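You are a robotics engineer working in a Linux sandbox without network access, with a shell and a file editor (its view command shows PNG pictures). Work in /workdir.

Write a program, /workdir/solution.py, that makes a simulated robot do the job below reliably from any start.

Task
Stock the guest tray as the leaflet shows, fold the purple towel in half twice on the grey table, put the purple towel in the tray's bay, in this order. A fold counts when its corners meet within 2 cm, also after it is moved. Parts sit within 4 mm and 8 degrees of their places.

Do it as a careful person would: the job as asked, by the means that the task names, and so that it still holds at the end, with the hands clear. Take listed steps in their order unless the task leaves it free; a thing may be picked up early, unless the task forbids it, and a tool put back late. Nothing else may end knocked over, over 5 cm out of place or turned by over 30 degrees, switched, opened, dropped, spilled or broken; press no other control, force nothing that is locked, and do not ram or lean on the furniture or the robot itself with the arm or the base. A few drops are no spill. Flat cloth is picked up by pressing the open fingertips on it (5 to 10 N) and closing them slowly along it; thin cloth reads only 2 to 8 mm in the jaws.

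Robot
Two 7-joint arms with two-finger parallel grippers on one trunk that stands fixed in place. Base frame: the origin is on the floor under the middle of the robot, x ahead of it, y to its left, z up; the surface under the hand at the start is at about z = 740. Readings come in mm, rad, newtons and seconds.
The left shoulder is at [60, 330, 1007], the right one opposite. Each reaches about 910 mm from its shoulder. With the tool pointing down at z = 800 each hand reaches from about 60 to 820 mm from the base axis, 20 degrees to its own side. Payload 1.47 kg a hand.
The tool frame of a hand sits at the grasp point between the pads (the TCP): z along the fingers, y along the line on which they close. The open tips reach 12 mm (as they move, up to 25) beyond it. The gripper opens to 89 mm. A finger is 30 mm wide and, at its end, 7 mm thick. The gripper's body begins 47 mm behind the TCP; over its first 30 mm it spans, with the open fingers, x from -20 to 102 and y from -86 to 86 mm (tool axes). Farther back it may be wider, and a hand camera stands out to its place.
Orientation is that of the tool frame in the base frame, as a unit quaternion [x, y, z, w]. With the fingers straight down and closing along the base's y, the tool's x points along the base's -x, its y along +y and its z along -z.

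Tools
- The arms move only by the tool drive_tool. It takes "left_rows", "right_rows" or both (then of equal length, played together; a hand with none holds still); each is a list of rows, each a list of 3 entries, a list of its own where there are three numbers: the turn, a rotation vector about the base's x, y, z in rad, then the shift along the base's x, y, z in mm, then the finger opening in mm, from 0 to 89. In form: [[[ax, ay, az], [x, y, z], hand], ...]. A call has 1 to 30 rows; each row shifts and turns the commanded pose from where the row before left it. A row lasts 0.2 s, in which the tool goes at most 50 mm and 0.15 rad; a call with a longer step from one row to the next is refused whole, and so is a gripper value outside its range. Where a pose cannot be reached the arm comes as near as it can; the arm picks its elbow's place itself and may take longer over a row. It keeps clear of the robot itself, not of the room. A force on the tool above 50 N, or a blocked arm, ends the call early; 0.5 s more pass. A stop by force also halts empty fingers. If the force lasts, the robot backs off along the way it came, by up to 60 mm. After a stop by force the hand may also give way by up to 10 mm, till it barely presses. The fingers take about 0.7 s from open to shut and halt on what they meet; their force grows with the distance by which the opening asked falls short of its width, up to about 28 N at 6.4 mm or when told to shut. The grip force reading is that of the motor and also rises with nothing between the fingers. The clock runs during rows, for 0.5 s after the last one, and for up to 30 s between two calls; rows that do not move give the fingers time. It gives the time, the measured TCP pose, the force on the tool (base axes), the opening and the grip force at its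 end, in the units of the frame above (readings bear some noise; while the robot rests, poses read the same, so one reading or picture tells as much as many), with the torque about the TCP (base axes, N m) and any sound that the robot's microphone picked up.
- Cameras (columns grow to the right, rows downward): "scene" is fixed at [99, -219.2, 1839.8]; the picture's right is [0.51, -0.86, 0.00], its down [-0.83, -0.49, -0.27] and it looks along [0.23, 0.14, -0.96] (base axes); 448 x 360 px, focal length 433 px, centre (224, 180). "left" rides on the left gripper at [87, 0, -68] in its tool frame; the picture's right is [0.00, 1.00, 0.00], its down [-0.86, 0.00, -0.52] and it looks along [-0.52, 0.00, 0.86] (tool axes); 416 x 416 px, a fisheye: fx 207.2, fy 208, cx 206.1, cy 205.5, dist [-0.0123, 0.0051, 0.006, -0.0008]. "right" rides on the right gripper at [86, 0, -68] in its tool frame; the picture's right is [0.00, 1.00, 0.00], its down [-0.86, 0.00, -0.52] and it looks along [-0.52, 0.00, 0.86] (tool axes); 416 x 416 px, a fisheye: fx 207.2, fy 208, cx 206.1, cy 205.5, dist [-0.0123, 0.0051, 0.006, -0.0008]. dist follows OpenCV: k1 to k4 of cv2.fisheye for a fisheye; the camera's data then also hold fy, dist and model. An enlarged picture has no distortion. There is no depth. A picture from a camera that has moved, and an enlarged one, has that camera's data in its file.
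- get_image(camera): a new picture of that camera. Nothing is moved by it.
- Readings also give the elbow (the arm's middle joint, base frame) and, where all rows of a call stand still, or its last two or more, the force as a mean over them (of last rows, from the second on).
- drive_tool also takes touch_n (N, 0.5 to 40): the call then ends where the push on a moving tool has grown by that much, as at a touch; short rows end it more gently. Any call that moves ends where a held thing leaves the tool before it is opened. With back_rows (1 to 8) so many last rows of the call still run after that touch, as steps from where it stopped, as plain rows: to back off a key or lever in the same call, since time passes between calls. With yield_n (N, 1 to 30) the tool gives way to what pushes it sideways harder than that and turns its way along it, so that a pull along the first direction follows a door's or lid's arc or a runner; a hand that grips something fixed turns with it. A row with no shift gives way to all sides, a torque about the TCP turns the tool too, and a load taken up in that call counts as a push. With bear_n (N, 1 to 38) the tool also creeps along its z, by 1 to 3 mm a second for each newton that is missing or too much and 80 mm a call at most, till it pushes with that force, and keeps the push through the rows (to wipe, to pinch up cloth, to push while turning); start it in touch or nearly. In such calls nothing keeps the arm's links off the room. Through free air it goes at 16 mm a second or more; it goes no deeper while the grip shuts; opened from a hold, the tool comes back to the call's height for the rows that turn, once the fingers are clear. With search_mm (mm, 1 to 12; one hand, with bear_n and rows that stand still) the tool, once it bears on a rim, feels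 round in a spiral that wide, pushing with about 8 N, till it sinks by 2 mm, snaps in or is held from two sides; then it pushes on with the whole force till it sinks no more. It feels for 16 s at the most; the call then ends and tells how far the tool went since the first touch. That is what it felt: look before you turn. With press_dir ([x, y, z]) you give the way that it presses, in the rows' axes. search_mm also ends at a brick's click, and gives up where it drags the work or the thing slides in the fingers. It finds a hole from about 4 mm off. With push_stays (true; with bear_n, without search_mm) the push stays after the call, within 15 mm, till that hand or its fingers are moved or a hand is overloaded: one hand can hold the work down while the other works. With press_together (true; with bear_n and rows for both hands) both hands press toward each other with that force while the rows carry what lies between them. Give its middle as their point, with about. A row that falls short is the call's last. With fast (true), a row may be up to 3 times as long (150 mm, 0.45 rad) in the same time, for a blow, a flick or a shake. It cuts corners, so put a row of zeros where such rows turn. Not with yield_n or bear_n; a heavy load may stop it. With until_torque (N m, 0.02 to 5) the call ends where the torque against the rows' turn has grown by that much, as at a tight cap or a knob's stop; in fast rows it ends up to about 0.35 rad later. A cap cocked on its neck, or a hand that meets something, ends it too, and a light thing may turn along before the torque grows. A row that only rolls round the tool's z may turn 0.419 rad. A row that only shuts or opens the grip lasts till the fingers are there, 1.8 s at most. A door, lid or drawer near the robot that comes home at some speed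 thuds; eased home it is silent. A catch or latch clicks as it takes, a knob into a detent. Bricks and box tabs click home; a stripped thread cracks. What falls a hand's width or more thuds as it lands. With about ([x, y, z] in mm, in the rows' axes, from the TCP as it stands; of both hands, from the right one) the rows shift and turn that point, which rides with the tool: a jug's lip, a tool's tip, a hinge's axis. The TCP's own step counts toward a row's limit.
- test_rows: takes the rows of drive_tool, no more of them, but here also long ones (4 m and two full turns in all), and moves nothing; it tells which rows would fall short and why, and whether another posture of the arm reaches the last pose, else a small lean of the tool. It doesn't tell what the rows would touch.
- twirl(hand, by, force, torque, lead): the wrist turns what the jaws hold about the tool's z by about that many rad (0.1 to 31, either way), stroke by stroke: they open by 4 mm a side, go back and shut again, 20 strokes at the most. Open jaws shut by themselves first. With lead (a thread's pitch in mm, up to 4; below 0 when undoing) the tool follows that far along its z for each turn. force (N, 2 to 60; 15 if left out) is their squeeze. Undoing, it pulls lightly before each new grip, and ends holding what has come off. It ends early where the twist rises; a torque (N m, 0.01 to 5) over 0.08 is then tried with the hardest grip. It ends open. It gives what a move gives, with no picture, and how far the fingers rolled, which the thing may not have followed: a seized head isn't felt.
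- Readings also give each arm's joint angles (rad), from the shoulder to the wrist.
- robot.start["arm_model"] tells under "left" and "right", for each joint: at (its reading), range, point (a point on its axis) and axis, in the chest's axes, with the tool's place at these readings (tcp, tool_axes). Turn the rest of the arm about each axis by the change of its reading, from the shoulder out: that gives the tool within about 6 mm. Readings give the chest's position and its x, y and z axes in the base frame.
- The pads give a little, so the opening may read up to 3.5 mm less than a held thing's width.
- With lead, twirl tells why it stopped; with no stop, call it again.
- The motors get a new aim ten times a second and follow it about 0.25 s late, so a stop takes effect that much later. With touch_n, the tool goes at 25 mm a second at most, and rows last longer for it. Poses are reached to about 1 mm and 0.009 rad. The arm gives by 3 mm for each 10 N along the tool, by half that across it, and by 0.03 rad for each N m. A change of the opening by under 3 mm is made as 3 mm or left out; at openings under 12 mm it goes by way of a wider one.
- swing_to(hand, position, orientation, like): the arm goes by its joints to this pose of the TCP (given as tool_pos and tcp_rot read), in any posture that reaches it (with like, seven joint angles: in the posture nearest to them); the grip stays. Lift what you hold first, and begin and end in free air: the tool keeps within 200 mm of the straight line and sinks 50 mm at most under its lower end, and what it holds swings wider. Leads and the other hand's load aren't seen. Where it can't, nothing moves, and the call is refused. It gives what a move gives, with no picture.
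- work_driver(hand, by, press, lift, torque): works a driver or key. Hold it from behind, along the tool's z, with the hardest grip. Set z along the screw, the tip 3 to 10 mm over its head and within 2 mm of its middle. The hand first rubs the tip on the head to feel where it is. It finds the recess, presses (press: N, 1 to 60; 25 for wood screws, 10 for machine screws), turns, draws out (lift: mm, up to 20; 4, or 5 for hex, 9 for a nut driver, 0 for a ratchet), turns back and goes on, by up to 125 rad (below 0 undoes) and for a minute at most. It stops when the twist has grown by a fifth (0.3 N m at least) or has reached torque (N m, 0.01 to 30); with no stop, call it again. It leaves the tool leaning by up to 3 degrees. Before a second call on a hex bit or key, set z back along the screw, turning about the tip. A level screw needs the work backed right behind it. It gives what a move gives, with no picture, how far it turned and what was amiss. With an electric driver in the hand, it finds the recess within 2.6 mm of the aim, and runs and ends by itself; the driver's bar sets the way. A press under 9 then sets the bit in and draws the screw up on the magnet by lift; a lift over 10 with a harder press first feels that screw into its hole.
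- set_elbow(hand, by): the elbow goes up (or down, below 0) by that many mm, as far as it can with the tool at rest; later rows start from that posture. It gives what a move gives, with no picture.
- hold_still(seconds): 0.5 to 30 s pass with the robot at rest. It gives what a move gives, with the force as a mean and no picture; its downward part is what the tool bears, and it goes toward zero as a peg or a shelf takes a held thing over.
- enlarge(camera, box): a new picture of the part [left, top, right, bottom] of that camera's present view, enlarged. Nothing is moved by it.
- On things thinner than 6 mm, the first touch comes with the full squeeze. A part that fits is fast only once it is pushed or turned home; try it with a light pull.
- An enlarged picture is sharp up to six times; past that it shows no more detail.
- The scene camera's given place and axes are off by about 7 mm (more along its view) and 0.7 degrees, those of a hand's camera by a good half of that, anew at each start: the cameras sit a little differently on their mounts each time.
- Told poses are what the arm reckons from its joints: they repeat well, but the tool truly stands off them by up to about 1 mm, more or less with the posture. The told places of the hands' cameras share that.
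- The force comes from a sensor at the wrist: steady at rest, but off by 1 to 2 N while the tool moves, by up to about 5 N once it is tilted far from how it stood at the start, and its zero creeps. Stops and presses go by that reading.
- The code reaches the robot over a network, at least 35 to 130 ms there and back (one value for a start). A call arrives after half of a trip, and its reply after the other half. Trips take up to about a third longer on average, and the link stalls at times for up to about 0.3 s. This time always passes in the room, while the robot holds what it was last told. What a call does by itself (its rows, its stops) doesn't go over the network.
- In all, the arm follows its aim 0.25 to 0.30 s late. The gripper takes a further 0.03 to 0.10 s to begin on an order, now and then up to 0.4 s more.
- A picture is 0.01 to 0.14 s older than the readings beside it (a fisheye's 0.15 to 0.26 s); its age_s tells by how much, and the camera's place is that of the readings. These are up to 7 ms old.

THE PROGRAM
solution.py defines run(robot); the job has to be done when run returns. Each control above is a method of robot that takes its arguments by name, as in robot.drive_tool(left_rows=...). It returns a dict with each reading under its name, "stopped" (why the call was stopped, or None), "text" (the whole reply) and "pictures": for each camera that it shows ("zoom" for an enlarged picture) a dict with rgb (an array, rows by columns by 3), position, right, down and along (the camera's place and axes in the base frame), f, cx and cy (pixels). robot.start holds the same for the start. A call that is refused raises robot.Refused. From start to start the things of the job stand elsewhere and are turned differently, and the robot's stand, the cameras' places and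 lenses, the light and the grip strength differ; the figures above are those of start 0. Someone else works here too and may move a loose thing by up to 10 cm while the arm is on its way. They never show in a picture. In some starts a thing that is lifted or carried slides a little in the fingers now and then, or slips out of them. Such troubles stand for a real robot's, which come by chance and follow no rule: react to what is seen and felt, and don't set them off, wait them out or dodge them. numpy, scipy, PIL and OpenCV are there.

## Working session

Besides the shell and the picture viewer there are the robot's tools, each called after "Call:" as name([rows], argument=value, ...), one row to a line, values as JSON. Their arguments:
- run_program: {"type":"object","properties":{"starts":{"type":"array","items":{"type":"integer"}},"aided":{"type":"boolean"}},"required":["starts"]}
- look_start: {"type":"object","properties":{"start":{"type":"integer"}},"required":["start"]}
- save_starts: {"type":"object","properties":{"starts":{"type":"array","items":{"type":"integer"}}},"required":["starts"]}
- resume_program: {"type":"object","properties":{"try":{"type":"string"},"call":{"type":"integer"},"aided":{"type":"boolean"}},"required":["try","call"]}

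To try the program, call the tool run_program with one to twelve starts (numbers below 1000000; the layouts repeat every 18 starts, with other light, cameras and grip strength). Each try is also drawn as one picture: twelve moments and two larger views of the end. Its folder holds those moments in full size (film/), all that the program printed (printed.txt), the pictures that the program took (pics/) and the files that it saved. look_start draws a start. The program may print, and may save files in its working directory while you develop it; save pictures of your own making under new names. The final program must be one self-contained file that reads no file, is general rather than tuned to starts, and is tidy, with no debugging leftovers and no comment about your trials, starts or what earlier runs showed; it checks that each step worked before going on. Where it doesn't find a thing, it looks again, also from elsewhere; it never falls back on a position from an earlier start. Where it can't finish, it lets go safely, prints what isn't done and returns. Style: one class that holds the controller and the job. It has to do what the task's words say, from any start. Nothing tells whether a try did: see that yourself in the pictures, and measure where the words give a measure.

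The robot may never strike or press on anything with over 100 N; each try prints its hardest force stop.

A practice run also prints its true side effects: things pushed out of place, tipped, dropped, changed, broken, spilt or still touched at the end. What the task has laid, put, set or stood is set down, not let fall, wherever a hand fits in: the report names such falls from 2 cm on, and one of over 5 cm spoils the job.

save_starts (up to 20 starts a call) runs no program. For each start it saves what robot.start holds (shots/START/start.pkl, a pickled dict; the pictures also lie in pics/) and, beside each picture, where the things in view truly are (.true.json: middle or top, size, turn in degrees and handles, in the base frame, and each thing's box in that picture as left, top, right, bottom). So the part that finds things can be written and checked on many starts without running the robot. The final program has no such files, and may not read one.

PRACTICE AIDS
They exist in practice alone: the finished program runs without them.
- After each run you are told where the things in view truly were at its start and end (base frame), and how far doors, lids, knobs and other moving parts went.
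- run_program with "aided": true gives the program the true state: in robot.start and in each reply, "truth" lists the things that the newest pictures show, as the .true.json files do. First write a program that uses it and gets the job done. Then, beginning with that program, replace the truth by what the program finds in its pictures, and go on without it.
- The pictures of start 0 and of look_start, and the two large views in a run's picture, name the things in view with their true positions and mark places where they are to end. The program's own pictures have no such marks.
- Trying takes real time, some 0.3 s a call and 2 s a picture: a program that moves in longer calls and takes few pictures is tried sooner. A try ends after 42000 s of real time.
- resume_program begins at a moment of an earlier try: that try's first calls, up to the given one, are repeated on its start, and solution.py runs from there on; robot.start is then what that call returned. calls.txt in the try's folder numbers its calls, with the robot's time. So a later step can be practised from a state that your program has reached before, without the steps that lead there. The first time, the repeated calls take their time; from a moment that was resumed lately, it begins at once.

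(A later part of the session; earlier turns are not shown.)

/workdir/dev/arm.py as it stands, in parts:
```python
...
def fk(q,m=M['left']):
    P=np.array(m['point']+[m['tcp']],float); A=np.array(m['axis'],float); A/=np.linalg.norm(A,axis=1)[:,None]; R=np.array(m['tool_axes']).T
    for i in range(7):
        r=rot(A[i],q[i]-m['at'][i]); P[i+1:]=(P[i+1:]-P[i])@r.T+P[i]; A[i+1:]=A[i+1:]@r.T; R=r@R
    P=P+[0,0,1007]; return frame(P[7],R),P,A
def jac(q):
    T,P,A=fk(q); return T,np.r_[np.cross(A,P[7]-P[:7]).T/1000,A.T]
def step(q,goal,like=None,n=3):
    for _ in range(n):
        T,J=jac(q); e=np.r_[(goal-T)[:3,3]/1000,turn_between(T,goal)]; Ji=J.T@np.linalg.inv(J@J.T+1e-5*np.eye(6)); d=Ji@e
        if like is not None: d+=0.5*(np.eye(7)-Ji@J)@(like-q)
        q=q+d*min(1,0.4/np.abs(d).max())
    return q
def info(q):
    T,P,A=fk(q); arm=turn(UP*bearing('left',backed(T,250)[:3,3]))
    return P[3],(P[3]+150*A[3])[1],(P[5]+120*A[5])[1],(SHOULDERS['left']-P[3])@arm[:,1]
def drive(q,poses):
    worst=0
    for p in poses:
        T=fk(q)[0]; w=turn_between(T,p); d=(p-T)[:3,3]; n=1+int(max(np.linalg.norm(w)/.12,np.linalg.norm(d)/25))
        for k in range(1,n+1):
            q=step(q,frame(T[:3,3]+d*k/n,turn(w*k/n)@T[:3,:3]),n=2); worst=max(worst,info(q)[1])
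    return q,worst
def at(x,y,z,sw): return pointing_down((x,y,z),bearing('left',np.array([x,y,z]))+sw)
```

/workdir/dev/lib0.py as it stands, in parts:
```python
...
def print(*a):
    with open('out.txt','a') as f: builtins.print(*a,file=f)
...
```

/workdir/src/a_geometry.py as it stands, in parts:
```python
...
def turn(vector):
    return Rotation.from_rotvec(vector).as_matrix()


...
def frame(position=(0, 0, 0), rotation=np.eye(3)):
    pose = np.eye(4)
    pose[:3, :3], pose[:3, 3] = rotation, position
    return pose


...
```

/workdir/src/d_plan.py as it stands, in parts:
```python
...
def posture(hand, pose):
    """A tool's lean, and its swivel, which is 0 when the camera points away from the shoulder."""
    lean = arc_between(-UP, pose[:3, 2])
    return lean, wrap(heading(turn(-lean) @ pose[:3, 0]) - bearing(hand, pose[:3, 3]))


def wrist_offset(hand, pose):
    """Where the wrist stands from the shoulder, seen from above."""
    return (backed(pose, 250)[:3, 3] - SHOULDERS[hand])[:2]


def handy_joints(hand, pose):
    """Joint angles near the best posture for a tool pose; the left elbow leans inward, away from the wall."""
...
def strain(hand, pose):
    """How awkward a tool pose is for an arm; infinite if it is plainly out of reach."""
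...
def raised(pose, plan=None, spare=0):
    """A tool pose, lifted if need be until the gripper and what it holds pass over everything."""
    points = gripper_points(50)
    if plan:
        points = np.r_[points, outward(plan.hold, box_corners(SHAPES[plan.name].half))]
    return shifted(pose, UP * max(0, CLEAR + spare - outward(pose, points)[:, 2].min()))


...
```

```bash
cd /workdir; grep -n "plan \|TROUBLE\|^ *stock\|^ *search\|^ *pick\|^ *put\|let_go" runs/063_start41/out.txt | cut -c1-150 | head -80; grep -n "blocked" runs/063_start41/joints.txt | head -3; awk '/blocked/{c++} c<3' runs/063_start41/joints.txt | tail -32 | cut -c1-150
```

```text
35:stock dish [t51 c39 cpu29]
36:   plan dish left [480.  15. 753.] cost 4.8 w56/16 lean/swivel [0.  2.1 0.  1.2]
37: pick  [t83 c41 cpu30]
42: put False [t94 c49 cpu30]
45:  !! TROUBLE RuntimeError('stopped (left hand): the held thing left the tool; the commanded pose is now the measured one')
46: let_go left [t98 c52 cpu30]
48:  !! TROUBLE RuntimeError('stopped in row 1 (left hand): the held thing left the tool; the commanded pose is now the measured one')
49: let_go left [t99 c53 cpu30]
50: search dish left [t99 c54 cpu30]
55:   plan dish right direct cost 0.1 w56/16 lean/swivel [ 0.  -0.6  0.   0. ]
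56: pick  [t119 c68 cpu35]
60: put True [t130 c74 cpu35]
74:stock rack [t144 c86 cpu36]
75:   plan rack right direct cost 0.3 w44/16 lean/swivel [0.  1.3 0.  0. ]
76: pick  [t144 c87 cpu38]
80: put True [t158 c93 cpu39]
82:  !! TROUBLE RuntimeError('stopped in row 8 (right hand): the held thing left the tool; the commanded pose is now the measured one')
83: let_go right [t160 c95 cpu39]
84: search rack right [t161 c96 cpu39]
93:   plan yellow right [450. -15. 785.] cost 18.4 w28/16 lean/swivel [1.  0.6 0.6 0.8]
94: pick  [t231 c142 cpu49]
98:  !! TROUBLE RuntimeError('the yellow is not between the fingers')
99: let_go right [t243 c147 cpu50]
103: search yellow right [t247 c150 cpu50]
105:   plan rack right direct cost 5.9 w44/16 lean/swivel [ 0.1 -1.   0.2  0. ]
106: pick  [t258 c157 cpu53]
107:  !! TROUBLE RuntimeError('the rack is gone')
108: let_go right [t265 c159 cpu53]
109: search rack right [t266 c160 cpu53]
111:   plan rack right direct cost 6.5 w70/10 lean/swivel [ 0.2 -1.1  0.  -1.5]
112: pick  [t275 c167 cpu56]
116: put True [t290 c173 cpu56]
127:stock soap [t302 c184 cpu57]
128:   plan soap left [420. -15. 757.] cost 6.9 w40/16 lean/swivel [ 0.2 -0.1  0.  -0. ]
129: pick  [t309 c186 cpu59]
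132:  !! TROUBLE RuntimeError('stopped in row 2 (left hand): the arm was blocked; the commanded pose is now the measured one')
133: let_go left [t316 c189 cpu59]
134: search soap left [t316 c190 cpu59]
144:   plan soap left [420. -15. 757.] cost 6.9 w40/16 lean/swivel [ 0.2 -0.1  0.  -0. ]
145: pick  [t338 c210 cpu63]
148:  !! TROUBLE RuntimeError('stopped in row 1 (left hand): the arm was blocked (forearm on something outside); the commanded pose is now the measure
149: let_go left [t343 c213 cpu63]
150: search soap left [t344 c214 cpu63]
160:   plan soap left [420. -15. 757.] cost 6.6 w40/16 lean/swivel [ 0.2 -0.1  0.  -0. ]
161: pick  [t365 c234 cpu67]
164:  !! TROUBLE RuntimeError('stopped in row 1 (left hand): the arm was blocked (forearm on something outside); the commanded pose is now the measure
165: let_go left [t371 c237 cpu67]
166: search soap left [t371 c238 cpu67]
172:   plan soap left [420. -15. 757.] cost 6.8 w40/16 lean/swivel [ 0.2 -0.1  0.  -0. ]
173: pick  [t393 c254 cpu72]
176:  !! TROUBLE RuntimeError('stopped in row 1 (left hand): the arm was blocked (forearm on something outside); the commanded pose is now the measure
177: let_go left [t399 c257 cpu72]
178: search soap left [t400 c258 cpu72]
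184:   plan soap left [420. -15. 757.] cost 6.8 w40/16 lean/swivel [ 0.2 -0.1  0.  -0. ]
185: pick  [t422 c274 cpu76]
188:  !! TROUBLE RuntimeError('stopped in row 2 (left hand): the arm was blocked (forearm on something outside); the commanded pose is now the measure
189: let_go left [t428 c277 cpu76]
190: search soap left [t428 c278 cpu76]
196:   plan soap left [420. -15. 757.] cost 6.7 w40/16 lean/swivel [ 0.2 -0.1  0.  -0. ]
197: pick  [t450 c294 cpu80]
200:  !! TROUBLE RuntimeError('stopped in row 3 (left hand): the arm was blocked; the commanded pose is now the measured one')
201: let_go left [t457 c297 cpu80]
202: search soap left [t458 c298 cpu80]
204:  !! TROUBLE RuntimeError('stopped in row 2 (left hand): the arm was blocked (forearm on something outside); the commanded pose is now the measure
205: let_go left [t460 c299 cpu80]
206: search soap left [t461 c300 cpu80]
213:   plan soap left [420. -15. 757.] cost 6.9 w40/16 lean/swivel [ 0.2 -0.1  0.  -0. ]
214: pick  [t482 c317 cpu84]
217:  !! TROUBLE RuntimeError('stopped in row 1 (left hand): the arm was blocked (forearm on something outside); the commanded pose is now the measure
218: let_go left [t487 c320 cpu84]
219: search soap left [t488 c321 cpu84]
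225:   plan soap left [420. -15. 757.] cost 6.8 w40/16 lean/swivel [ 0.2 -0.1  0.  -0. ]
226: pick  [t509 c337 cpu88]
229:  !! TROUBLE RuntimeError('stopped in row 1 (left hand): the arm was blocked (forearm on something outside); the commanded pose is now the measure
230: let_go left [t514 c340 cpu88]
231: search soap left [t515 c341 cpu88]
241:   plan soap left [420. -15. 757.] cost 6.7 w40/16 lean/swivel [ 0.2 -0.1  0.  -0. ]
242: pick  [t536 c361 cpu91]
246:  !! TROUBLE RuntimeError('stopped in row 12 (left hand): the arm was blocked (forearm on something outside); the commanded pose is now the measur
247: let_go left [t547 c367 cpu91]
64:c189 t316 drive tool  289  340  914 q  0.61 -1.41 -0.66  3.00 -0.75  1.31  0.46 elbow -153  519 1094 bulge 624 489 stopped in row 2 (left hand): the arm was blocked;
80:c213 t343 drive tool  294  340  922 q  0.66 -1.39 -0.66  2.97 -0.76  1.33  0.49 elbow -141  527 1100 bulge 631 486 stopped in row 1 (left hand): the arm was blocked 
96:c237 t371 drive tool  294  341  922 q  0.67 -1.36 -0.65  2.96 -0.75  1.33  0.50 elbow -138  527 1108 bulge 632 483 stopped in row 1 (left hand): the arm was blocked 
c189 t316 drive tool  289  340  914 q  0.61 -1.41 -0.66  3.00 -0.75  1.31  0.46 elbow -153  519 1094 bulge 624 489 stopped in row 2 (left hand): the a
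c190 t316 drive tool  289  341  915 q  0.61 -1.41 -0.67  3.00 -0.75  1.31  0.46 elbow -153  519 1094 bulge 623 490 
c191 t317 drive tool  288  341  923 q  0.62 -1.41 -0.64  2.98 -0.72  1.33  0.46 elbow -152  520 1094 bulge 626 490 
c192 t320 swing tool  359  341  949 q -0.76 -0.72  0.63  2.60  0.43  1.20 -1.78 elbow  -36  196 1255 bulge 329 418 
c193 t322 drive tool  360  341  950 q -0.75 -0.72  0.62  2.59  0.42  1.20 -1.79 elbow  -36  196 1254 bulge 330 419 
c195 t323 drive tool  360  341  950 q -0.76 -0.72  0.62  2.59  0.42  1.20 -1.79 elbow  -36  196 1254 bulge 330 419 
c196 t325 swing tool  359  341  950 q -0.67 -0.68  0.55  2.60  0.36  1.18 -0.33 elbow  -41  216 1262 bulge 354 425 
c197 t326 drive tool  359  341  949 q -0.66 -0.69  0.55  2.61  0.36  1.17 -0.34 elbow  -43  216 1261 bulge 354 425 
c199 t327 drive tool  359  341  949 q -0.66 -0.69  0.55  2.61  0.36  1.17 -0.34 elbow  -43  216 1261 bulge 354 425 
c200 t329 swing tool  359  341  950 q -0.89 -0.79  0.72  2.59  0.52  1.25  0.92 elbow  -28  168 1241 bulge 293 408 
c201 t330 drive tool  359  341  950 q -0.89 -0.79  0.72  2.59  0.52  1.25  0.92 elbow  -27  169 1242 bulge 294 410 
c203 t335 drive tool  359  341  950 q -0.89 -0.79  0.72  2.59  0.52  1.25  0.92 elbow  -27  169 1242 bulge 294 410 
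c204 t336 swing tool  299  480 1040 q -1.30 -0.81  0.51  2.40  0.36  1.50  0.07 elbow   37  147 1242 bulge 231 486 
c205 t338 drive tool  299  479 1039 q -1.30 -0.82  0.51  2.40  0.36  1.49  0.09 elbow   36  147 1239 bulge 230 484 
c211 t339 drive tool  299  479 1039 q -1.30 -0.82  0.51  2.40  0.36  1.49  0.09 elbow   36  147 1239 bulge 230 484 
c212 t341 swing tool  294  339  923 q -0.55 -1.25  0.47  2.99  0.58  1.19 -0.61 elbow -152  171 1144 bulge 297 407 
c213 t343 drive tool  294  340  922 q  0.66 -1.39 -0.66  2.97 -0.76  1.33  0.49 elbow -141  527 1100 bulge 631 486 stopped in row 1 (left hand): the a
c214 t344 drive tool  293  341  922 q  0.66 -1.39 -0.65  2.97 -0.76  1.33  0.49 elbow -142  527 1100 bulge 631 485 
c215 t344 drive tool  293  341  923 q  0.66 -1.39 -0.65  2.97 -0.76  1.33  0.49 elbow -142  527 1100 bulge 631 486 
c216 t348 swing tool  360  340  950 q -0.76 -0.73  0.63  2.60  0.43  1.20 -1.79 elbow  -37  195 1254 bulge 327 418 
c217 t349 drive tool  359  341  949 q -0.76 -0.72  0.62  2.60  0.43  1.20 -1.79 elbow  -35  195 1254 bulge 330 418 
c219 t350 drive tool  359  340  949 q -0.76 -0.72  0.62  2.60  0.43  1.20 -1.79 elbow  -37  196 1255 bulge 329 418 
c220 t352 swing tool  359  340  949 q -0.66 -0.68  0.55  2.60  0.37  1.18 -0.33 elbow  -42  215 1262 bulge 354 425 
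c221 t353 drive tool  360  340  950 q -0.66 -0.68  0.55  2.60  0.36  1.18 -0.33 elbow  -42  216 1263 bulge 354 425 
c223 t354 drive tool  360  340  950 q -0.66 -0.68  0.55  2.60  0.36  1.18 -0.33 elbow  -42  216 1263 bulge 354 425 
c224 t356 swing tool  360  340  950 q -0.89 -0.79  0.72  2.59  0.52  1.25  0.92 elbow  -27  168 1240 bulge 292 407 
c225 t358 drive tool  359  340  949 q -0.88 -0.79  0.72  2.59  0.52  1.25  0.92 elbow  -27  168 1240 bulge 293 408 
c227 t362 drive tool  359  340  950 q -0.88 -0.79  0.72  2.59  0.52  1.25  0.92 elbow  -27  168 1240 bulge 293 408 
c228 t364 swing tool  299  480 1040 q -1.30 -0.82  0.51  2.40  0.37  1.49  0.08 elbow   36  148 1241 bulge 230 485 
c229 t365 drive tool  300  479 1040 q -1.30 -0.81  0.51  2.40  0.36  1.49  0.08 elbow   35  150 1243 bulge 234 487 
c235 t367 drive tool  300  479 1040 q -1.30 -0.81  0.51  2.40  0.36  1.49  0.08 elbow   35  150 1243 bulge 234 487 
c236 t368 swing tool  295  338  923 q -0.55 -1.23  0.49  2.98  0.57  1.19 -0.59 elbow -150  172 1148 bulge 297 405 
```

```bash
cd /workdir; grep -n "plan \|TROUBLE\|^ *stock\|^ *search\|^ *pick\|^ *put\|let_go" runs/063_start42/out.txt | cut -c1-150 | head -50; for n in 37 39 42 43 44 45 46 48 49 50 52; do echo == $n $(grep -m1 walls runs/063_start$n/out.txt | cut -c1-50); sort -k21,21nr runs/063_start$n/joints.txt | grep -v blocked | awk '!s[int($5/20),int($6/20)]++' | head -3 | cut -c1-130; done
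```

```text
35:stock dish [t50 c39 cpu28]
37:   plan dish left [ 510. -150.  753.] cost 4.6 w56/16 lean/swivel [0.  0.4 0.  0.3]
38: pick  [t87 c44 cpu32]
43: put False [t97 c52 cpu33]
55:   plan dish right direct cost 0.0 w56/16 lean/swivel [ 0.  -0.9  0.  -0.9]
56: pick  [t118 c67 cpu35]
60: put True [t130 c73 cpu36]
78:stock rack [t147 c89 cpu37]
79:   plan rack left [ 510.  -150.   748.5] cost 10.6 w44/16 lean/swivel [ 0.3 -1.2  0.  -1. ]
80: pick  [t156 c91 cpu41]
83:  !! TROUBLE RuntimeError('stopped in row 1 (left hand): the arm was blocked (forearm on something outside); the commanded pose is now the measured
84: let_go left [t162 c94 cpu41]
85: search rack left [t163 c95 cpu41]
91:   plan rack left [ 510.  -150.   748.5] cost 10.5 w44/16 lean/swivel [ 0.3 -1.2  0.  -1. ]
92: pick  [t182 c111 cpu46]
95:  !! TROUBLE RuntimeError('stopped in row 1 (left hand): the arm was blocked (forearm on something outside); the commanded pose is now the measured
96: let_go left [t190 c114 cpu46]
97: search rack left [t190 c115 cpu46]
103:   plan rack left [ 510.  -150.   748.5] cost 10.5 w44/16 lean/swivel [ 0.3 -1.2  0.  -1. ]
104: pick  [t210 c131 cpu51]
107:  !! TROUBLE RuntimeError('stopped in row 1 (left hand): the arm was blocked (forearm on something outside); the commanded pose is now the measure
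108: let_go left [t217 c134 cpu51]
109: search rack left [t218 c135 cpu51]
115:   plan rack left [ 510.  -150.   748.5] cost 10.5 w44/16 lean/swivel [ 0.3 -1.2  0.  -1. ]
116: pick  [t236 c151 cpu55]
119:  !! TROUBLE RuntimeError('stopped in row 1 (left hand): the arm was blocked (forearm on something outside); the commanded pose is now the measure
120: let_go left [t245 c154 cpu55]
121: search rack left [t246 c155 cpu55]
127:   plan rack left [ 510.  -150.   748.5] cost 10.4 w44/16 lean/swivel [ 0.3 -1.2  0.  -1. ]
128: pick  [t264 c171 cpu60]
131:  !! TROUBLE RuntimeError('stopped in row 1 (left hand): the arm was blocked (forearm on something outside); the commanded pose is now the measure
132: let_go left [t273 c174 cpu60]
133: search rack left [t273 c175 cpu60]
139:   plan rack left [ 510.  -150.   748.5] cost 10.6 w44/16 lean/swivel [ 0.3 -1.2  0.  -1. ]
140: pick  [t294 c191 cpu66]
143:  !! TROUBLE RuntimeError('stopped in row 1 (left hand): the arm was blocked (forearm on something outside); the commanded pose is now the measure
144: let_go left [t301 c194 cpu66]
145: search rack left [t302 c195 cpu66]
151:   plan rack left [ 345.  -150.   748.5] cost 12.0 w70/16 lean/swivel [0.1 0.3 0.2 0.2]
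152: pick  [t322 c211 cpu70]
157: put False [t333 c219 cpu71]
169:   plan rack right direct cost 0.2 w44/16 lean/swivel [ 0.   0.2  0.  -0.9]
170: pick  [t356 c234 cpu75]
174: put True [t366 c240 cpu75]
185:stock soap [t379 c251 cpu76]
186:   plan soap right direct cost 2.3 w40/16 lean/swivel [ 0.2 -1.   0.2 -0.9]
187: pick  [t379 c252 cpu79]
191: put True [t395 c258 cpu80]
203:stock yellow [t409 c269 cpu81]
204:   plan yellow right direct cost 5.8 w28/16 lean/swivel [0.8 1.  0.8 1.2]
== 37 pic0 walls [500. 508. 740.] yaw 0 r0.00
c47 t93 drive tool  355  349  778 q -0.88 -0.23  0.91  2.85  0.41  0.46  0.53 elbow   69  276 1300 bulge 424 435 
c29 t42 swing tool  399  139  935 q -0.49 -0.39  0.93  2.37  0.37  1.05  1.78 elbow    5  253 1290 bulge 384 274 
c30 t43 drive tool  400  140  935 q -0.50 -0.39  0.94  2.36  0.36  1.05  1.79 elbow    7  253 1289 bulge 384 272 
== 39 pic0 walls [500. 656. 740.] yaw 0 r0.00
c91 t161 drive tool  402  376  774 q -1.73 -0.23  1.67  2.68  0.52  0.49  1.16 elbow  122  266 1291 bulge 412 445 
c133 t226 drive tool  320  335  782 q -0.60 -0.37  0.72  2.97  0.54  0.50  2.29 elbow   22  262 1293 bulge 407 419 
c306 t516 drive tool  236   94  924 q  0.08 -0.91  0.82  2.69  0.61  1.16  2.04 elbow -152  307 1214 bulge 404 234 
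== 42 pic0 walls [500. 460. 740.] yaw 0 r0.00
c115 t190 drive tool  299  305  929 q  0.11 -1.18  0.10  3.03 -0.03  1.01 -1.17 elbow -190  352 1167 bulge 500 419 
c50 t95 drive tool  418  291  779 q -0.92  0.06  1.00  2.65 -0.11  0.46  0.52 elbow  123  340 1297 bulge 489 424 
c155 t246 drive tool  300  316  932 q  0.07 -1.17  0.12  3.02 -0.03  1.02 -1.18 elbow -190  340 1169 bulge 488 422 
== 43 pic0 walls [500. 612. 740.] yaw 0 r0.00
c47 t95 drive tool  411  465  777 q -1.50  0.24  1.03  2.52 -0.10  0.58 -1.03 elbow  112  423 1284 bulge 553 589 
c90 t160 drive tool  432  352  775 q -1.23  0.20  1.11  2.58 -0.39  0.50  2.18 elbow  131  391 1288 bulge 537 487 
c153 t250 drive tool  315  330  782 q -0.48 -0.36  0.61  2.98  0.41  0.50 -0.27 elbow   18  275 1296 bulge 420 423 
== 44 pic0 walls [500. 604. 740.] yaw 0 r0.00
c318 t517 drive tool  276   93  923 q -1.50  0.68  2.44  2.64 -0.59  1.08  2.91 elbow  105  481 1260 bulge 547 194 
c47 t98 drive tool  386  451  777 q -1.36  0.01  1.00  2.69 -0.01  0.45  0.93 elbow  109  349 1299 bulge 490 538 
c313 t507 drive tool  350   93  831 q -1.36  0.23  2.04  2.60 -0.44  0.64  2.60 elbow  114  364 1298 bulge 477 219 
== 45 pic0 walls [500. 576. 740.] yaw 0 r0.00
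c324 t526 drive tool  281   81  924 q -1.41  0.67  2.37  2.60 -0.61  1.08  2.92 elbow  120  475 1259 bulge 539 182 
c319 t517 drive tool  354   78  832 q -1.25  0.17  1.96  2.56 -0.35  0.63  2.55 elbow  114  343 1299 bulge 455 207 
c52 t101 drive tool  360  423  780 q -0.86 -0.17  0.63  2.88  0.77  0.31 -0.44 elbow   79  304 1303 bulge 449 447 
== 46 pic0 walls [500. 568. 740.] yaw 0 r0.00
c47 t93 drive tool  347  406  778 q -1.11 -0.15  0.82  2.79  0.52  0.58  0.98 elbow   90  304 1302 bulge 446 484 
c133 t221 drive tool  323  309  781 q -0.49 -0.34  0.71  2.96  0.42  0.49 -0.78 elbow   23  272 1297 bulge 415 406 
c92 t160 drive tool  442  273  930 q -1.48 -0.22  1.42  2.15  0.43  1.35 -1.66 elbow  107  270 1294 bulge 415 427 
== 48 pic0 walls [500. 556. 740.] yaw 0 r0.00
c192 t333 drive tool  409  443  768 q -1.47  0.22  1.09  2.61 -0.43  0.47  1.49 elbow  115  411 1288 bulge 547 563 
c47 t97 drive tool  304  396  778 q -0.84 -0.37  0.73  2.99  0.53  0.50  0.59 elbow   38  254 1294 bulge 398 449 
c324 t566 drive tool  226   55  923 q  0.11 -0.81  0.89  2.62  0.59  1.10  2.13 elbow -131  310 1234 bulge 395 198 
== 49 pic0 walls [500. 664. 740.] yaw 0 r0.00
c137 t225 drive tool  259  395  941 q  0.55 -1.34 -0.64  2.83 -0.65  1.54  0.37 elbow -160  500 1115 bulge 613 533 
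c91 t158 drive tool  428  413  774 q -1.23  0.18  0.96  2.58 -0.33  0.48  0.05 elbow  128  392 1290 bulge 534 533 
c47 t94 drive tool  331  475  778 q -1.15 -0.15  0.71  2.83  0.23  0.43 -0.59 elbow   89  310 1303 bulge 446 523 
== 50 pic0 walls [500. 560. 740.] yaw 0 r0.00
c47 t98 drive tool  302  402  778 q -0.80 -0.36  0.64  2.99  0.47  0.49 -1.74 elbow   38  262 1295 bulge 406 458 
c293 t499 drive tool  227   78  924 q  0.08 -0.91  0.86  2.67  0.64  1.16  2.01 elbow -153  307 1213 bulge 399 220 
c311 t535 swing tool  339  140  935 q -0.22 -0.57  0.74  2.52  0.42  1.10  1.81 elbow  -54  266 1274 bulge 394 274 
== 52 pic0 walls [500. 552. 740.] yaw 0 r0.00
c89 t155 drive tool  440  283  774 q -1.01  0.25  1.08  2.55 -0.45  0.51 -0.03 elbow  150  386 1285 bulge 533 424 
c90 t156 drive tool  439  283  774 q -1.00  0.25  1.07  2.54 -0.45  0.53 -0.03 elbow  151  388 1284 bulge 533 423 
c231 t382 drive tool  426  402  827 q -1.30 -0.16  1.12  2.57  0.23  0.65 -0.11 elbow   98  295 1300 bulge 440 486 
```

```bash
cd /workdir; cat > dev/t42.py <<'E'
exec(open('/workdir/dev/arm.py').read())
import re
def rows(n):
    out=[]
    for l in open('/workdir/runs/%s/joints.txt'%n):
        w=l.split(); out.append((w[0],w[2],np.array(w[8:15],float)))
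    return out
if __name__=='__main__':
  seen=set()
  for n in('063_start42','063_start52','063_start44'):
    for c,k,q in rows(n):
        if k!='swing': continue
        T=fk(q)[0]; key=tuple((T[:3,3]/30).round())+(round(q[6]),)
        if key in seen: continue
        seen.add(key); l=np.array(handy_joints('left',T)); s=step(step(q,T,l,40),T); p=step(l,T,None,25)
        print(c,T[:3,3].round(),'act',q,'d%.2f'%np.linalg.norm(q-l),'near',s[:3],'d%.2f'%np.linalg.norm(s-l),'proj',p[:3],'like',l[:3])
E
python3 dev/t42.py | cut -c1-200 | head -50; grep -B3 -A8 "^c137 " runs/063_start49/joints.txt | cut -c1-130
```

```text
c2 [398. 288. 999.] act [-0.81 -0.66  0.75  2.36  0.44  1.33 -1.87] d0.69 near [-0.93 -0.74  0.83] d0.65 proj [-0.89 -0.71  0.8 ] like [-1.02 -0.77  1.15]
c5 [399. 329. 933.] act [-0.89 -0.59  0.81  2.51  0.46  1.12 -1.97] d0.66 near [-1.06 -0.71  0.94] d0.58 proj [-1.04 -0.69  0.93] like [-1.14 -0.77  1.14]
c11 [362. 330. 935.] act [-0.62 -0.66  0.56  2.63  0.37  1.12 -0.33] d0.75 near [-0.89 -0.8   0.78] d0.57 proj [-0.89 -0.79  0.77] like [-0.98 -0.84  0.98]
c17 [362. 230. 935.] act [-0.48 -0.65  0.72  2.57  0.45  1.14 -0.07] d0.65 near [-0.65 -0.75  0.85] d0.57 proj [-0.64 -0.75  0.84] like [-0.73 -0.81  1.05]
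c23 [361.  57. 935.] act [-0.49 -0.43  1.13  2.3   0.44  1.08  0.37] d0.71 near [-0.64 -0.6   1.22] d0.60 proj [-0.61 -0.56  1.21] like [-0.73 -0.7   1.47]
c29 [400. 139. 933.] act [-0.49 -0.39  0.93  2.37  0.37  1.04  1.78] d0.84 near [-0.78 -0.62  1.14] d0.60 proj [-0.75 -0.59  1.13] like [-0.86 -0.71  1.37]
c35 [401. 330. 936.] act [-1.   -0.67  0.89  2.5   0.55  1.16  1.1 ] d0.59 near [-1.06 -0.71  0.93] d0.58 proj [-1.04 -0.7   0.92] like [-1.14 -0.77  1.14]
c41 [ 299.  335. 1041.] act [-0.69 -0.96  0.41  2.49  0.34  1.57  0.6 ] d0.86 near [-0.75 -0.98  0.44] d0.85 proj [-0.73 -0.97  0.43] like [-0.86 -0.94  0.84]
c46 [419. 293. 921.] act [-0.76 -0.45  0.81  2.48  0.38  1.02  0.12] d0.82 near [-1.06 -0.65  1.05] d0.59 proj [-1.05 -0.64  1.04] like [-1.13 -0.74  1.23]
c55 [ 511. -151.  925.] act [-1.84 -0.9   2.24  1.1   0.67  1.42 -0.  ] d0.50 near [-1.86 -0.88  2.29] d0.49 proj [-1.86 -0.88  2.29] like [-1.56 -1.01  2.37]
c93 [299. 303. 930.] act [-0.34 -1.33  0.55  3.01  0.56  1.14 -1.63] d0.80 near [-0.4  -1.36  0.59] d0.79 proj [-0.39 -1.36  0.59] like [-0.73 -0.94  0.84]
c97 [357. 297. 948.] act [-0.57 -0.7   0.59  2.6   0.4   1.19 -1.76] d0.69 near [-0.78 -0.81  0.75] d0.58 proj [-0.77 -0.8   0.74] like [-0.87 -0.84  0.98]
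c101 [357. 298. 949.] act [-0.56 -0.7   0.58  2.6   0.39  1.19 -0.36] d0.70 near [-0.78 -0.81  0.75] d0.58 proj [-0.77 -0.81  0.74] like [-0.87 -0.85  0.97]
c105 [358. 299. 951.] act [-0.53 -0.69  0.55  2.6   0.37  1.18  1.06] d0.74 near [-0.78 -0.82  0.74] d0.58 proj [-0.77 -0.81  0.73] like [-0.87 -0.85  0.97]
c213 [304. 303. 921.] act [-0.38 -1.01  0.49  2.88  0.44  1.14 -0.04] d0.69 near [-0.54 -1.09  0.62] d0.61 proj [-0.53 -1.08  0.61] like [-0.73 -0.94  0.84]
c222 [ 342. -156.  923.] act [-1.46 -0.72  2.18  1.42  0.58  1.51 -0.1 ] d0.65 near [-1.48 -0.7   2.22] d0.64 proj [-1.48 -0.7   2.22] like [-1.3  -0.98  2.35]
c354 [468. -46. 934.] act [-1.46 -0.62  1.96  1.71  0.6   1.23  1.93] d0.59 near [-1.48 -0.59  2.01] d0.58 proj [-1.48 -0.59  2.  ] like [-1.43 -0.85  2.17]
c366 [457. -46. 937.] act [-1.4  -0.6   1.92  1.75  0.6   1.22  1.94] d0.59 near [-1.42 -0.56  1.97] d0.59 proj [-1.42 -0.57  1.96] like [-1.38 -0.83  2.14]
c371 [618. -64. 919.] act [-2.15 -1.05  2.19  0.84  0.79  1.54  1.87] d0.69 near [-2.19 -1.    2.35] d0.64 proj [-2.19 -1.    2.34] like [-1.76 -1.01  2.37]
c384 [367. -46. 934.] act [-0.95 -0.52  1.66  2.    0.56  1.16  2.04] d0.60 near [-0.95 -0.51  1.66] d0.60 proj [-0.95 -0.5   1.67] like [-1.   -0.74  1.88]
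c401 [377.  14. 936.] act [-0.7  -0.31  1.4   2.17  0.35  1.05  2.08] d0.74 near [-0.8  -0.55  1.42] d0.61 proj [-0.79 -0.5   1.42] like [-0.89 -0.7   1.68]
c413 [393.  17. 934.] act [-0.9  -0.5   1.5   2.11  0.55  1.14  1.91] d0.61 near [-0.91 -0.53  1.49] d0.61 proj [-0.9  -0.49  1.5 ] like [-0.99 -0.71  1.74]
c11 [363. 399. 937.] act [-0.9  -0.64  0.61  2.6   0.39  1.12 -0.57] d0.73 near [-1.15 -0.78  0.81] d0.57 proj [-1.14 -0.77  0.8 ] like [-1.24 -0.82  1.01]
c35 [399. 351. 935.] act [-1.06 -0.66  0.89  2.5   0.54  1.16  1.04] d0.59 near [-1.12 -0.71  0.94] d0.58 proj [-1.11 -0.7   0.92] like [-1.2  -0.77  1.14]
c43 [300. 387. 925.] act [-0.87 -0.94  0.67  2.76  0.41  1.24  0.13] d0.53 near [-0.94 -0.99  0.73] d0.50 proj [-0.95 -0.99  0.73] like [-1.08 -0.94  0.84]
c52 [406. -14. 929.] act [-1.09 -0.42  1.74  2.02  0.47  1.09  0.18] d0.62 near [-1.07 -0.51  1.68] d0.60 proj [-1.07 -0.5   1.69] like [-1.1  -0.74  1.88]
c62 [ 300.  433. 1039.] act [-1.08 -0.87  0.44  2.45  0.34  1.52  0.24] d0.82 near [-1.18 -0.91  0.5 ] d0.81 proj [-1.16 -0.9   0.48] like [-1.25 -0.93  0.85]
c85 [438. 282. 919.] act [-0.94 -0.44  1.    2.41  0.43  1.03 -0.71] d0.73 near [-1.14 -0.62  1.15] d0.59 proj [-1.12 -0.6   1.14] like [-1.21 -0.72  1.34]
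c94 [512. 134. 923.] act [-1.51 -0.4   1.8   2.02  0.45  1.06 -0.7 ] d0.64 near [-1.47 -0.52  1.71] d0.60 proj [-1.47 -0.51  1.72] like [-1.49 -0.74  1.9 ]
c173 [341. 203. 948.] act [-0.33 -0.69  0.66  2.57  0.43  1.19  1.01] d0.66 near [-0.5  -0.79  0.79] d0.58 proj [-0.49 -0.78  0.78] like [-0.59 -0.82  1.01]
c177 [341. 200. 949.] act [-0.3  -0.68  0.64  2.57  0.42  1.18 -0.37] d0.68 near [-0.49 -0.79  0.79] d0.58 proj [-0.48 -0.78  0.78] like [-0.58 -0.83  1.01]
c181 [341. 199. 951.] act [-0.25 -0.66  0.6   2.57  0.39  1.17 -1.74] d0.73 near [-0.49 -0.79  0.78] d0.58 proj [-0.48 -0.78  0.77] like [-0.58 -0.82  1.01]
c227 [426. 403. 921.] act [-1.15 -0.43  0.89  2.44  0.4   1.02 -0.26] d0.80 near [-1.42 -0.63  1.1 ] d0.60 proj [-1.4  -0.61  1.09] like [-1.49 -0.73  1.29]
c236 [408. 167. 979.] act [-0.67 -0.56  0.95  2.29  0.47  1.23 -0.42] d0.67 near [-0.8  -0.67  1.02] d0.62 proj [-0.75 -0.62  1.  ] like [-0.9  -0.72  1.34]
c277 [445.  68. 936.] act [-1.09 -0.49  1.53  2.09  0.55  1.13  1.75] d0.61 near [-1.09 -0.52  1.52] d0.61 proj [-1.09 -0.49  1.53] like [-1.17 -0.71  1.77]
c283 [328. -33. 920.] act [-0.7  -0.46  1.51  2.16  0.53  1.08 -1.04] d0.62 near [-0.71 -0.53  1.5 ] d0.61 proj [-0.71 -0.5   1.5 ] like [-0.77 -0.71  1.71]
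c288 [405.  71. 936.] act [-0.61 -0.27  1.19  2.23  0.29  1.03  1.99] d0.88 near [-0.86 -0.57  1.34] d0.61 proj [-0.83 -0.52  1.33] like [-0.95 -0.7   1.59]
c294 [564.  59. 922.] act [-1.8  -0.67  2.03  1.64  0.63  1.24  1.67] d0.59 near [-1.83 -0.63  2.09] d0.58 proj [-1.83 -0.63  2.08] like [-1.74 -0.89  2.24]
c307 [340.  67. 935.] act [-0.29 -0.45  0.96  2.38  0.42  1.07  1.98] d0.75 near [-0.51 -0.63  1.12] d0.60 proj [-0.48 -0.6   1.1 ] like [-0.59 -0.72  1.34]
c324 [338. 131. 932.] act [-0.22 -0.55  0.77  2.51  0.42  1.09  1.83] d0.72 near [-0.45 -0.7   0.95] d0.58 proj [-0.44 -0.69  0.94] like [-0.53 -0.77  1.15]
c336 [349. 116. 936.] act [-0.32 -0.53  0.87  2.45  0.45  1.1   1.83] d0.70 near [-0.51 -0.67  1.01] d0.59 proj [-0.49 -0.65  1.  ] like [-0.59 -0.74  1.23]
c43 [387. 452. 921.] act [-1.18 -0.5   0.77  2.52  0.4   1.03  0.59] d0.78 near [-1.46 -0.68  0.99] d0.58 proj [-1.44 -0.67  0.98] like [-1.53 -0.76  1.17]
c52 [402.  44. 926.] act [-0.84 -0.32  1.45  2.18  0.38  1.04  0.66] d0.71 near [-0.91 -0.53  1.45] d0.61 proj [-0.9  -0.5   1.45] like [-0.98 -0.7   1.68]
c62 [ 302.  480. 1040.] act [-1.3  -0.81  0.51  2.4   0.37  1.49  0.08] d0.79 near [-1.4  -0.85  0.57] d0.77 proj [-1.37 -0.84  0.55] like [-1.47 -0.88  0.92]
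c85 [448. 344. 921.] act [-1.24 -0.51  1.11  2.38  0.52  1.07  1.11] d0.64 near [-1.33 -0.61  1.17] d0.60 proj [-1.32 -0.59  1.16] like [-1.41 -0.71  1.37]
c140 [303. 333. 925.] act [-0.57 -1.01  0.48  2.86  0.49  1.2  -0.48] d0.69 near [-0.68 -1.06  0.57] d0.65 proj [-0.67 -1.05  0.56] like [-0.85 -0.94  0.84]
c149 [405.  41. 935.] act [-1.21 -0.49  1.73  1.94  0.44  1.35 -0.44] d0.63 near [-1.21 -0.5   1.72] d0.63 proj [-1.21 -0.49  1.73] like [-1.24 -0.75  1.94]
c220 [540. 171. 923.] act [-1.72 -0.41  1.91  1.96  0.45  1.08  0.04] d0.64 near [-1.65 -0.52  1.8 ] d0.60 proj [-1.65 -0.52  1.8 ] like [-1.65 -0.76  1.97]
c229 [404.  38. 930.] act [-0.88 -0.45  1.46  2.16  0.51  1.08 -1.77] d0.63 near [-0.91 -0.54  1.45] d0.61 proj [-0.9  -0.5   1.46] like [-0.98 -0.7   1.69]
c289 [501. 100. 935.] act [-1.42 -0.52  1.72  1.96  0.56  1.16  1.65] d0.60 near [-1.42 -0.51  1.73] d0.60 proj [-1.43 -0.5   1.73] like [-1.45 -0.75  1.93]
c133 t221 drive tool  259  396  783 q  0.46 -1.07 -1.25  3.09 -1.26  1.04  0.43 elbow -139  486 1161 bulge 558 535 
c134 t222 drive tool  259  396  783 q  0.46 -1.07 -1.25  3.09 -1.26  1.04  0.43 elbow -139  486 1161 bulge 558 535 
c135 t224 drive tool  259  396  807 q  0.42 -1.17 -1.10  3.09 -1.11  1.14  0.39 elbow -158  479 1144 bulge 562 534 
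c137 t225 drive tool  259  395  941 q  0.55 -1.34 -0.64  2.83 -0.65  1.54  0.37 elbow -160  500 1115 bulge 613 533 
c138 t228 swing tool  406   42  934 q -1.17 -0.51  1.70  1.96  0.42  1.33 -0.69 elbow   49  173 1260 bulge 284 138 
c139 t230 drive tool  406   43  800 q -1.37 -0.68  2.00  2.09  0.63  1.04 -0.79 elbow   67  123 1221 bulge 214 134 
c141 t231 drive tool  405   44  790 q -1.39 -0.70  2.02  2.09  0.64  1.04 -0.79 elbow   70  117 1216 bulge 207 132 
c142 t232 drive tool  406   44  791 q -1.40 -0.70  2.02  2.08  0.64  1.05 -0.79 elbow   70  117 1214 bulge 207 131 
c143 t235 drive tool  406   44  780 q -1.41 -0.73  2.05  2.08  0.67  1.03 -0.80 elbow   73  112 1209 bulge 199 130 stopped in row 
c144 t236 drive tool  406   44  780 q -1.42 -0.73  2.06  2.07  0.67  1.04 -0.80 elbow   75  112 1210 bulge 199 130 
c145 t238 drive tool  409   40  839 q -1.34 -0.64  1.93  2.03  0.56  1.15 -0.75 elbow   64  134 1230 bulge 231 129 
c146 t239 drive tool  409   40  839 q -1.34 -0.64  1.93  2.03  0.56  1.15 -0.75 elbow   64  134 1230 bulge 231 129 
```

View /workdir/runs/063_start41/film.png

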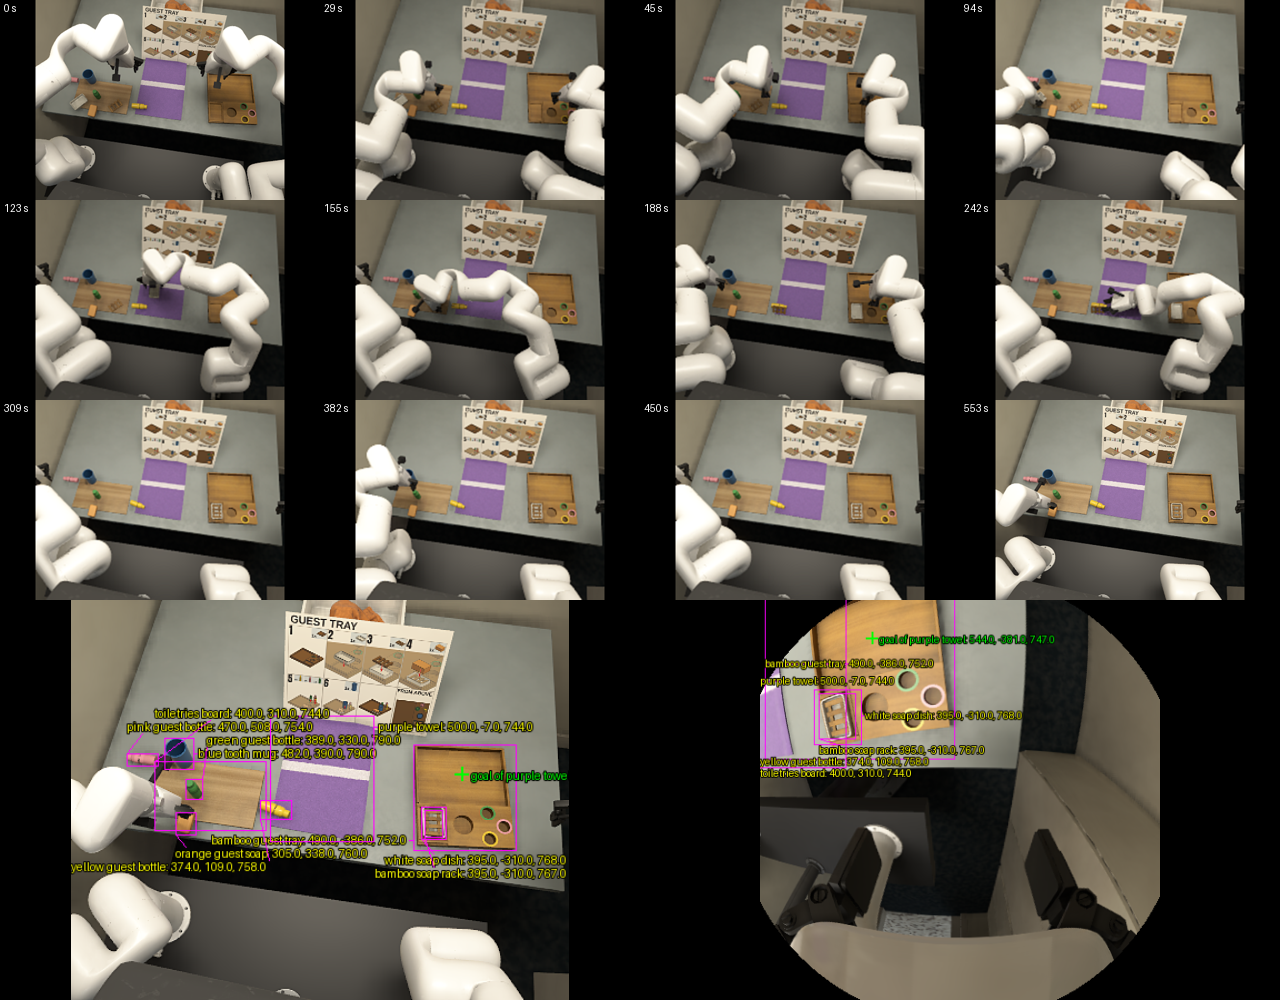

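```bash
cd /workdir; cat > dev/t43.py <<'E'
exec(open('/workdir/dev/arm.py').read())
from multiprocessing import Pool
def lower_elbow(q,T,Z):
    for _ in range(200):
        if fk(q)[1][3][2]<=Z: break
        _,J=jac(q); n=np.linalg.svd(J)[2][-1]; n*=np.sign(info(q+.01*n)[3]-info(q)[3]); q=step(q+.03*n,T,n=1)
    return q
def run(a):
    seed,Z=a; r=np.random.default_rng(seed); out=[]
    while len(out)<40:
        v=r.normal(size=3)*[1,1,0]*r.choice([0,0,.2]); p=at(r.uniform(250,540),r.uniform(-100,360),r.uniform(768,800),r.uniform(-2.6,2.6)); p=frame(p[:3,3],turn(v)@p[:3,:3]); reach=np.linalg.norm(wrist_offset('left',p))
        if not np.isfinite(strain('left',p)) or reach<232 or np.linalg.norm(v)>.45: continue
        b=raised(p,None,50); l=np.array(handy_joints('left',b)); f=-np.hypot(l[1],0)*np.cos(l[2])*1; f=-np.abs(l[1])*np.cos(l[2]); s=r.uniform(.3,.6); q3=np.arctan2(s,-f); l2=l+[l[2]-q3,-np.hypot(f,s)-l[1],q3-l[2],0,s-.7,0,0]
        q=step(step(l2,b,l2,25),b); q=lower_elbow(q,b,Z); q0=q; q,w=drive(q,[p]); out.append([reach,w,info(q)[2]-p[1,3],*q,*info(q)[0],*info(q0)[0],q0[6]-posture('left',b)[1]])
    return np.array(out)
if __name__=='__main__':
  with Pool(2) as p:
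    for Z in(1400,1255,1235,1215):
        O=np.concatenate(p.map(run,[(i,Z) for i in range(8)])); print(Z)
        for i,n in enumerate('reach bulge wrist q1 q2 q3 q4 q5 q6 q7 ex ey ez Ex Ey Ez dq7'.split()): print('  ',n,np.percentile(O[:,i],[0,1,10,50,90,99,100]).round(2))
E
time python3 dev/t43.py
```

```text
1400
   reach [234.82 242.32 283.72 413.5  556.95 641.05 665.84]
   bulge [211.41 240.61 273.11 352.85 439.78 514.56 571.39]
   wrist [ 25.66  40.05  81.51 128.8  150.65 182.83 211.71]
   q1 [-2.27 -2.17 -1.95 -1.4  -0.27  0.12  0.4 ]
   q2 [-0.99 -0.84 -0.69 -0.45 -0.11  0.27  0.33]
   q3 [0.38 0.53 0.85 2.02 2.42 2.65 2.73]
   q4 [1.23 1.41 1.84 2.42 2.87 3.02 3.05]
   q5 [-0.38 -0.21  0.22  0.56  0.74  1.08  1.24]
   q6 [0.16 0.23 0.42 0.66 0.93 1.31 1.36]
   q7 [-3.17 -2.92 -2.48 -0.42  1.78  2.27  2.63]
   ex [-36.   -16.45  23.81  96.36 168.14 202.34 245.25]
   ey [ 92.59 104.17 123.96 197.55 297.64 374.69 431.3 ]
   ez [1133.71 1167.02 1208.01 1262.64 1300.07 1303.17 1304.  ]
   Ex [-141.86 -127.5   -83.25   30.31  128.3   181.51  231.54]
   Ey [113.75 140.08 171.32 220.22 284.43 344.76 382.13]
   Ez [1165.31 1202.83 1238.49 1271.59 1287.2  1296.59 1300.23]
   dq7 [-0.79 -0.66 -0.45 -0.34 -0.19 -0.02  0.1 ]
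1255
   reach [234.82 242.32 283.72 413.5  556.95 641.05 665.84]
   bulge [211.41 240.61 258.18 293.77 403.47 446.26 493.52]
   wrist [ 18.58  31.85  70.96 117.41 141.48 167.72 182.38]
   q1 [-5.08 -2.16 -1.86 -1.35 -0.46  0.05  0.4 ]
   q2 [-0.99 -0.84 -0.73 -0.61 -0.29 -0.2   0.71]
   q3 [0.4  0.57 0.96 1.87 2.38 2.66 4.99]
   q4 [1.23 1.41 1.84 2.39 2.87 3.02 3.05]
   q5 [0.08 0.2  0.45 0.77 0.93 1.33 1.51]
   q6 [0.16 0.31 0.48 0.79 0.97 1.33 1.36]
   q7 [-3.68 -3.07 -2.63 -0.62  1.62  2.11  2.58]
   ex [-36.   -31.36  -1.34  69.93 161.25 202.34 245.25]
   ey [ 92.59 104.17 115.7  158.22 266.19 302.26 326.74]
   ez [1133.71 1167.02 1205.05 1238.08 1294.04 1300.32 1302.34]
   Ex [-141.86 -127.5   -93.27   13.61  125.3   181.51  231.54]
   Ey [113.75 140.08 162.99 174.84 248.74 320.63 382.13]
   Ez [1165.31 1202.83 1238.49 1253.57 1254.73 1254.95 1254.98]
   dq7 [-0.91 -0.83 -0.55 -0.47 -0.26 -0.11  0.  ]
1235
   reach [234.82 242.32 283.72 413.5  556.95 641.05 665.84]
   bulge [211.41 220.88 234.2  257.02 370.43 424.88 478.06]
   wrist [  8.72  21.77  54.86 109.35 139.77 162.43 179.6 ]
   q1 [-5.05 -2.08 -1.79 -1.31 -0.62 -0.11  0.31]
   q2 [-0.99 -0.85 -0.83 -0.74 -0.42 -0.31  0.83]
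   q3 [0.4  0.63 1.18 1.8  2.23 2.62 4.93]
   q4 [1.23 1.41 1.82 2.37 2.84 3.02 3.05]
   q5 [0.17 0.34 0.61 0.94 1.05 1.44 1.59]
   q6 [0.16 0.34 0.56 0.9  1.08 1.33 1.42]
   q7 [-3.72 -3.18 -2.7  -0.7   1.52  2.07  2.38]
   ex [-67.03 -56.41 -23.99  57.38 154.83 192.95 245.25]
   ey [ 88.61  91.8   98.39 130.2  238.82 284.88 318.91]
   ez [1133.71 1167.02 1186.76 1213.73 1283.67 1295.09 1301.88]
   Ex [-141.86 -130.21  -98.92    8.29  121.87  180.65  231.54]
   Ey [113.75 135.28 137.46 149.05 220.1  292.22 365.77]
   Ez [1165.31 1202.83 1231.96 1233.5  1234.7  1234.97 1234.99]
   dq7 [-0.96 -0.88 -0.64 -0.56 -0.31 -0.14 -0.1 ]
1215
   reach [234.82 242.32 283.72 413.5  556.95 641.05 665.84]
   bulge [195.02 197.16 207.88 226.21 322.11 392.41 435.55]
   wrist [  3.48   9.92  43.92 102.11 136.75 158.09 178.68]
   q1 [-5.02 -2.02 -1.73 -1.28 -0.67 -0.27  0.07]
   q2 [-0.99 -0.95 -0.93 -0.86 -0.58 -0.41  0.92]
   q3 [0.8  0.89 1.34 1.75 2.09 2.61 4.88]
   q4 [1.23 1.41 1.8  2.36 2.83 3.   3.02]
   q5 [0.29 0.44 0.76 1.06 1.16 1.51 1.64]
   q6 [0.17 0.42 0.68 1.   1.17 1.41 1.5 ]
   q7 [-3.73 -3.23 -2.8  -0.78  1.44  2.    2.2 ]
   ex [-87.13 -81.94 -48.41  44.86 144.33 191.99 245.25]
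   ey [ 74.45  77.19  83.47 108.32 198.53 254.4  294.62]
   ez [1133.71 1159.27 1166.27 1188.08 1260.62 1286.26 1293.4 ]
   Ex [-153.55 -143.05 -105.51    2.68  117.74  180.65  231.54]
   Ey [113.61 113.8  116.36 127.45 193.77 259.29 322.99]
   Ez [1165.31 1202.66 1211.73 1213.41 1214.78 1214.95 1215.  ]
   dq7 [-0.99 -0.93 -0.71 -0.62 -0.4  -0.21 -0.11]
real	0m14.888s
user	0m28.325s
sys	0m0.111s
```

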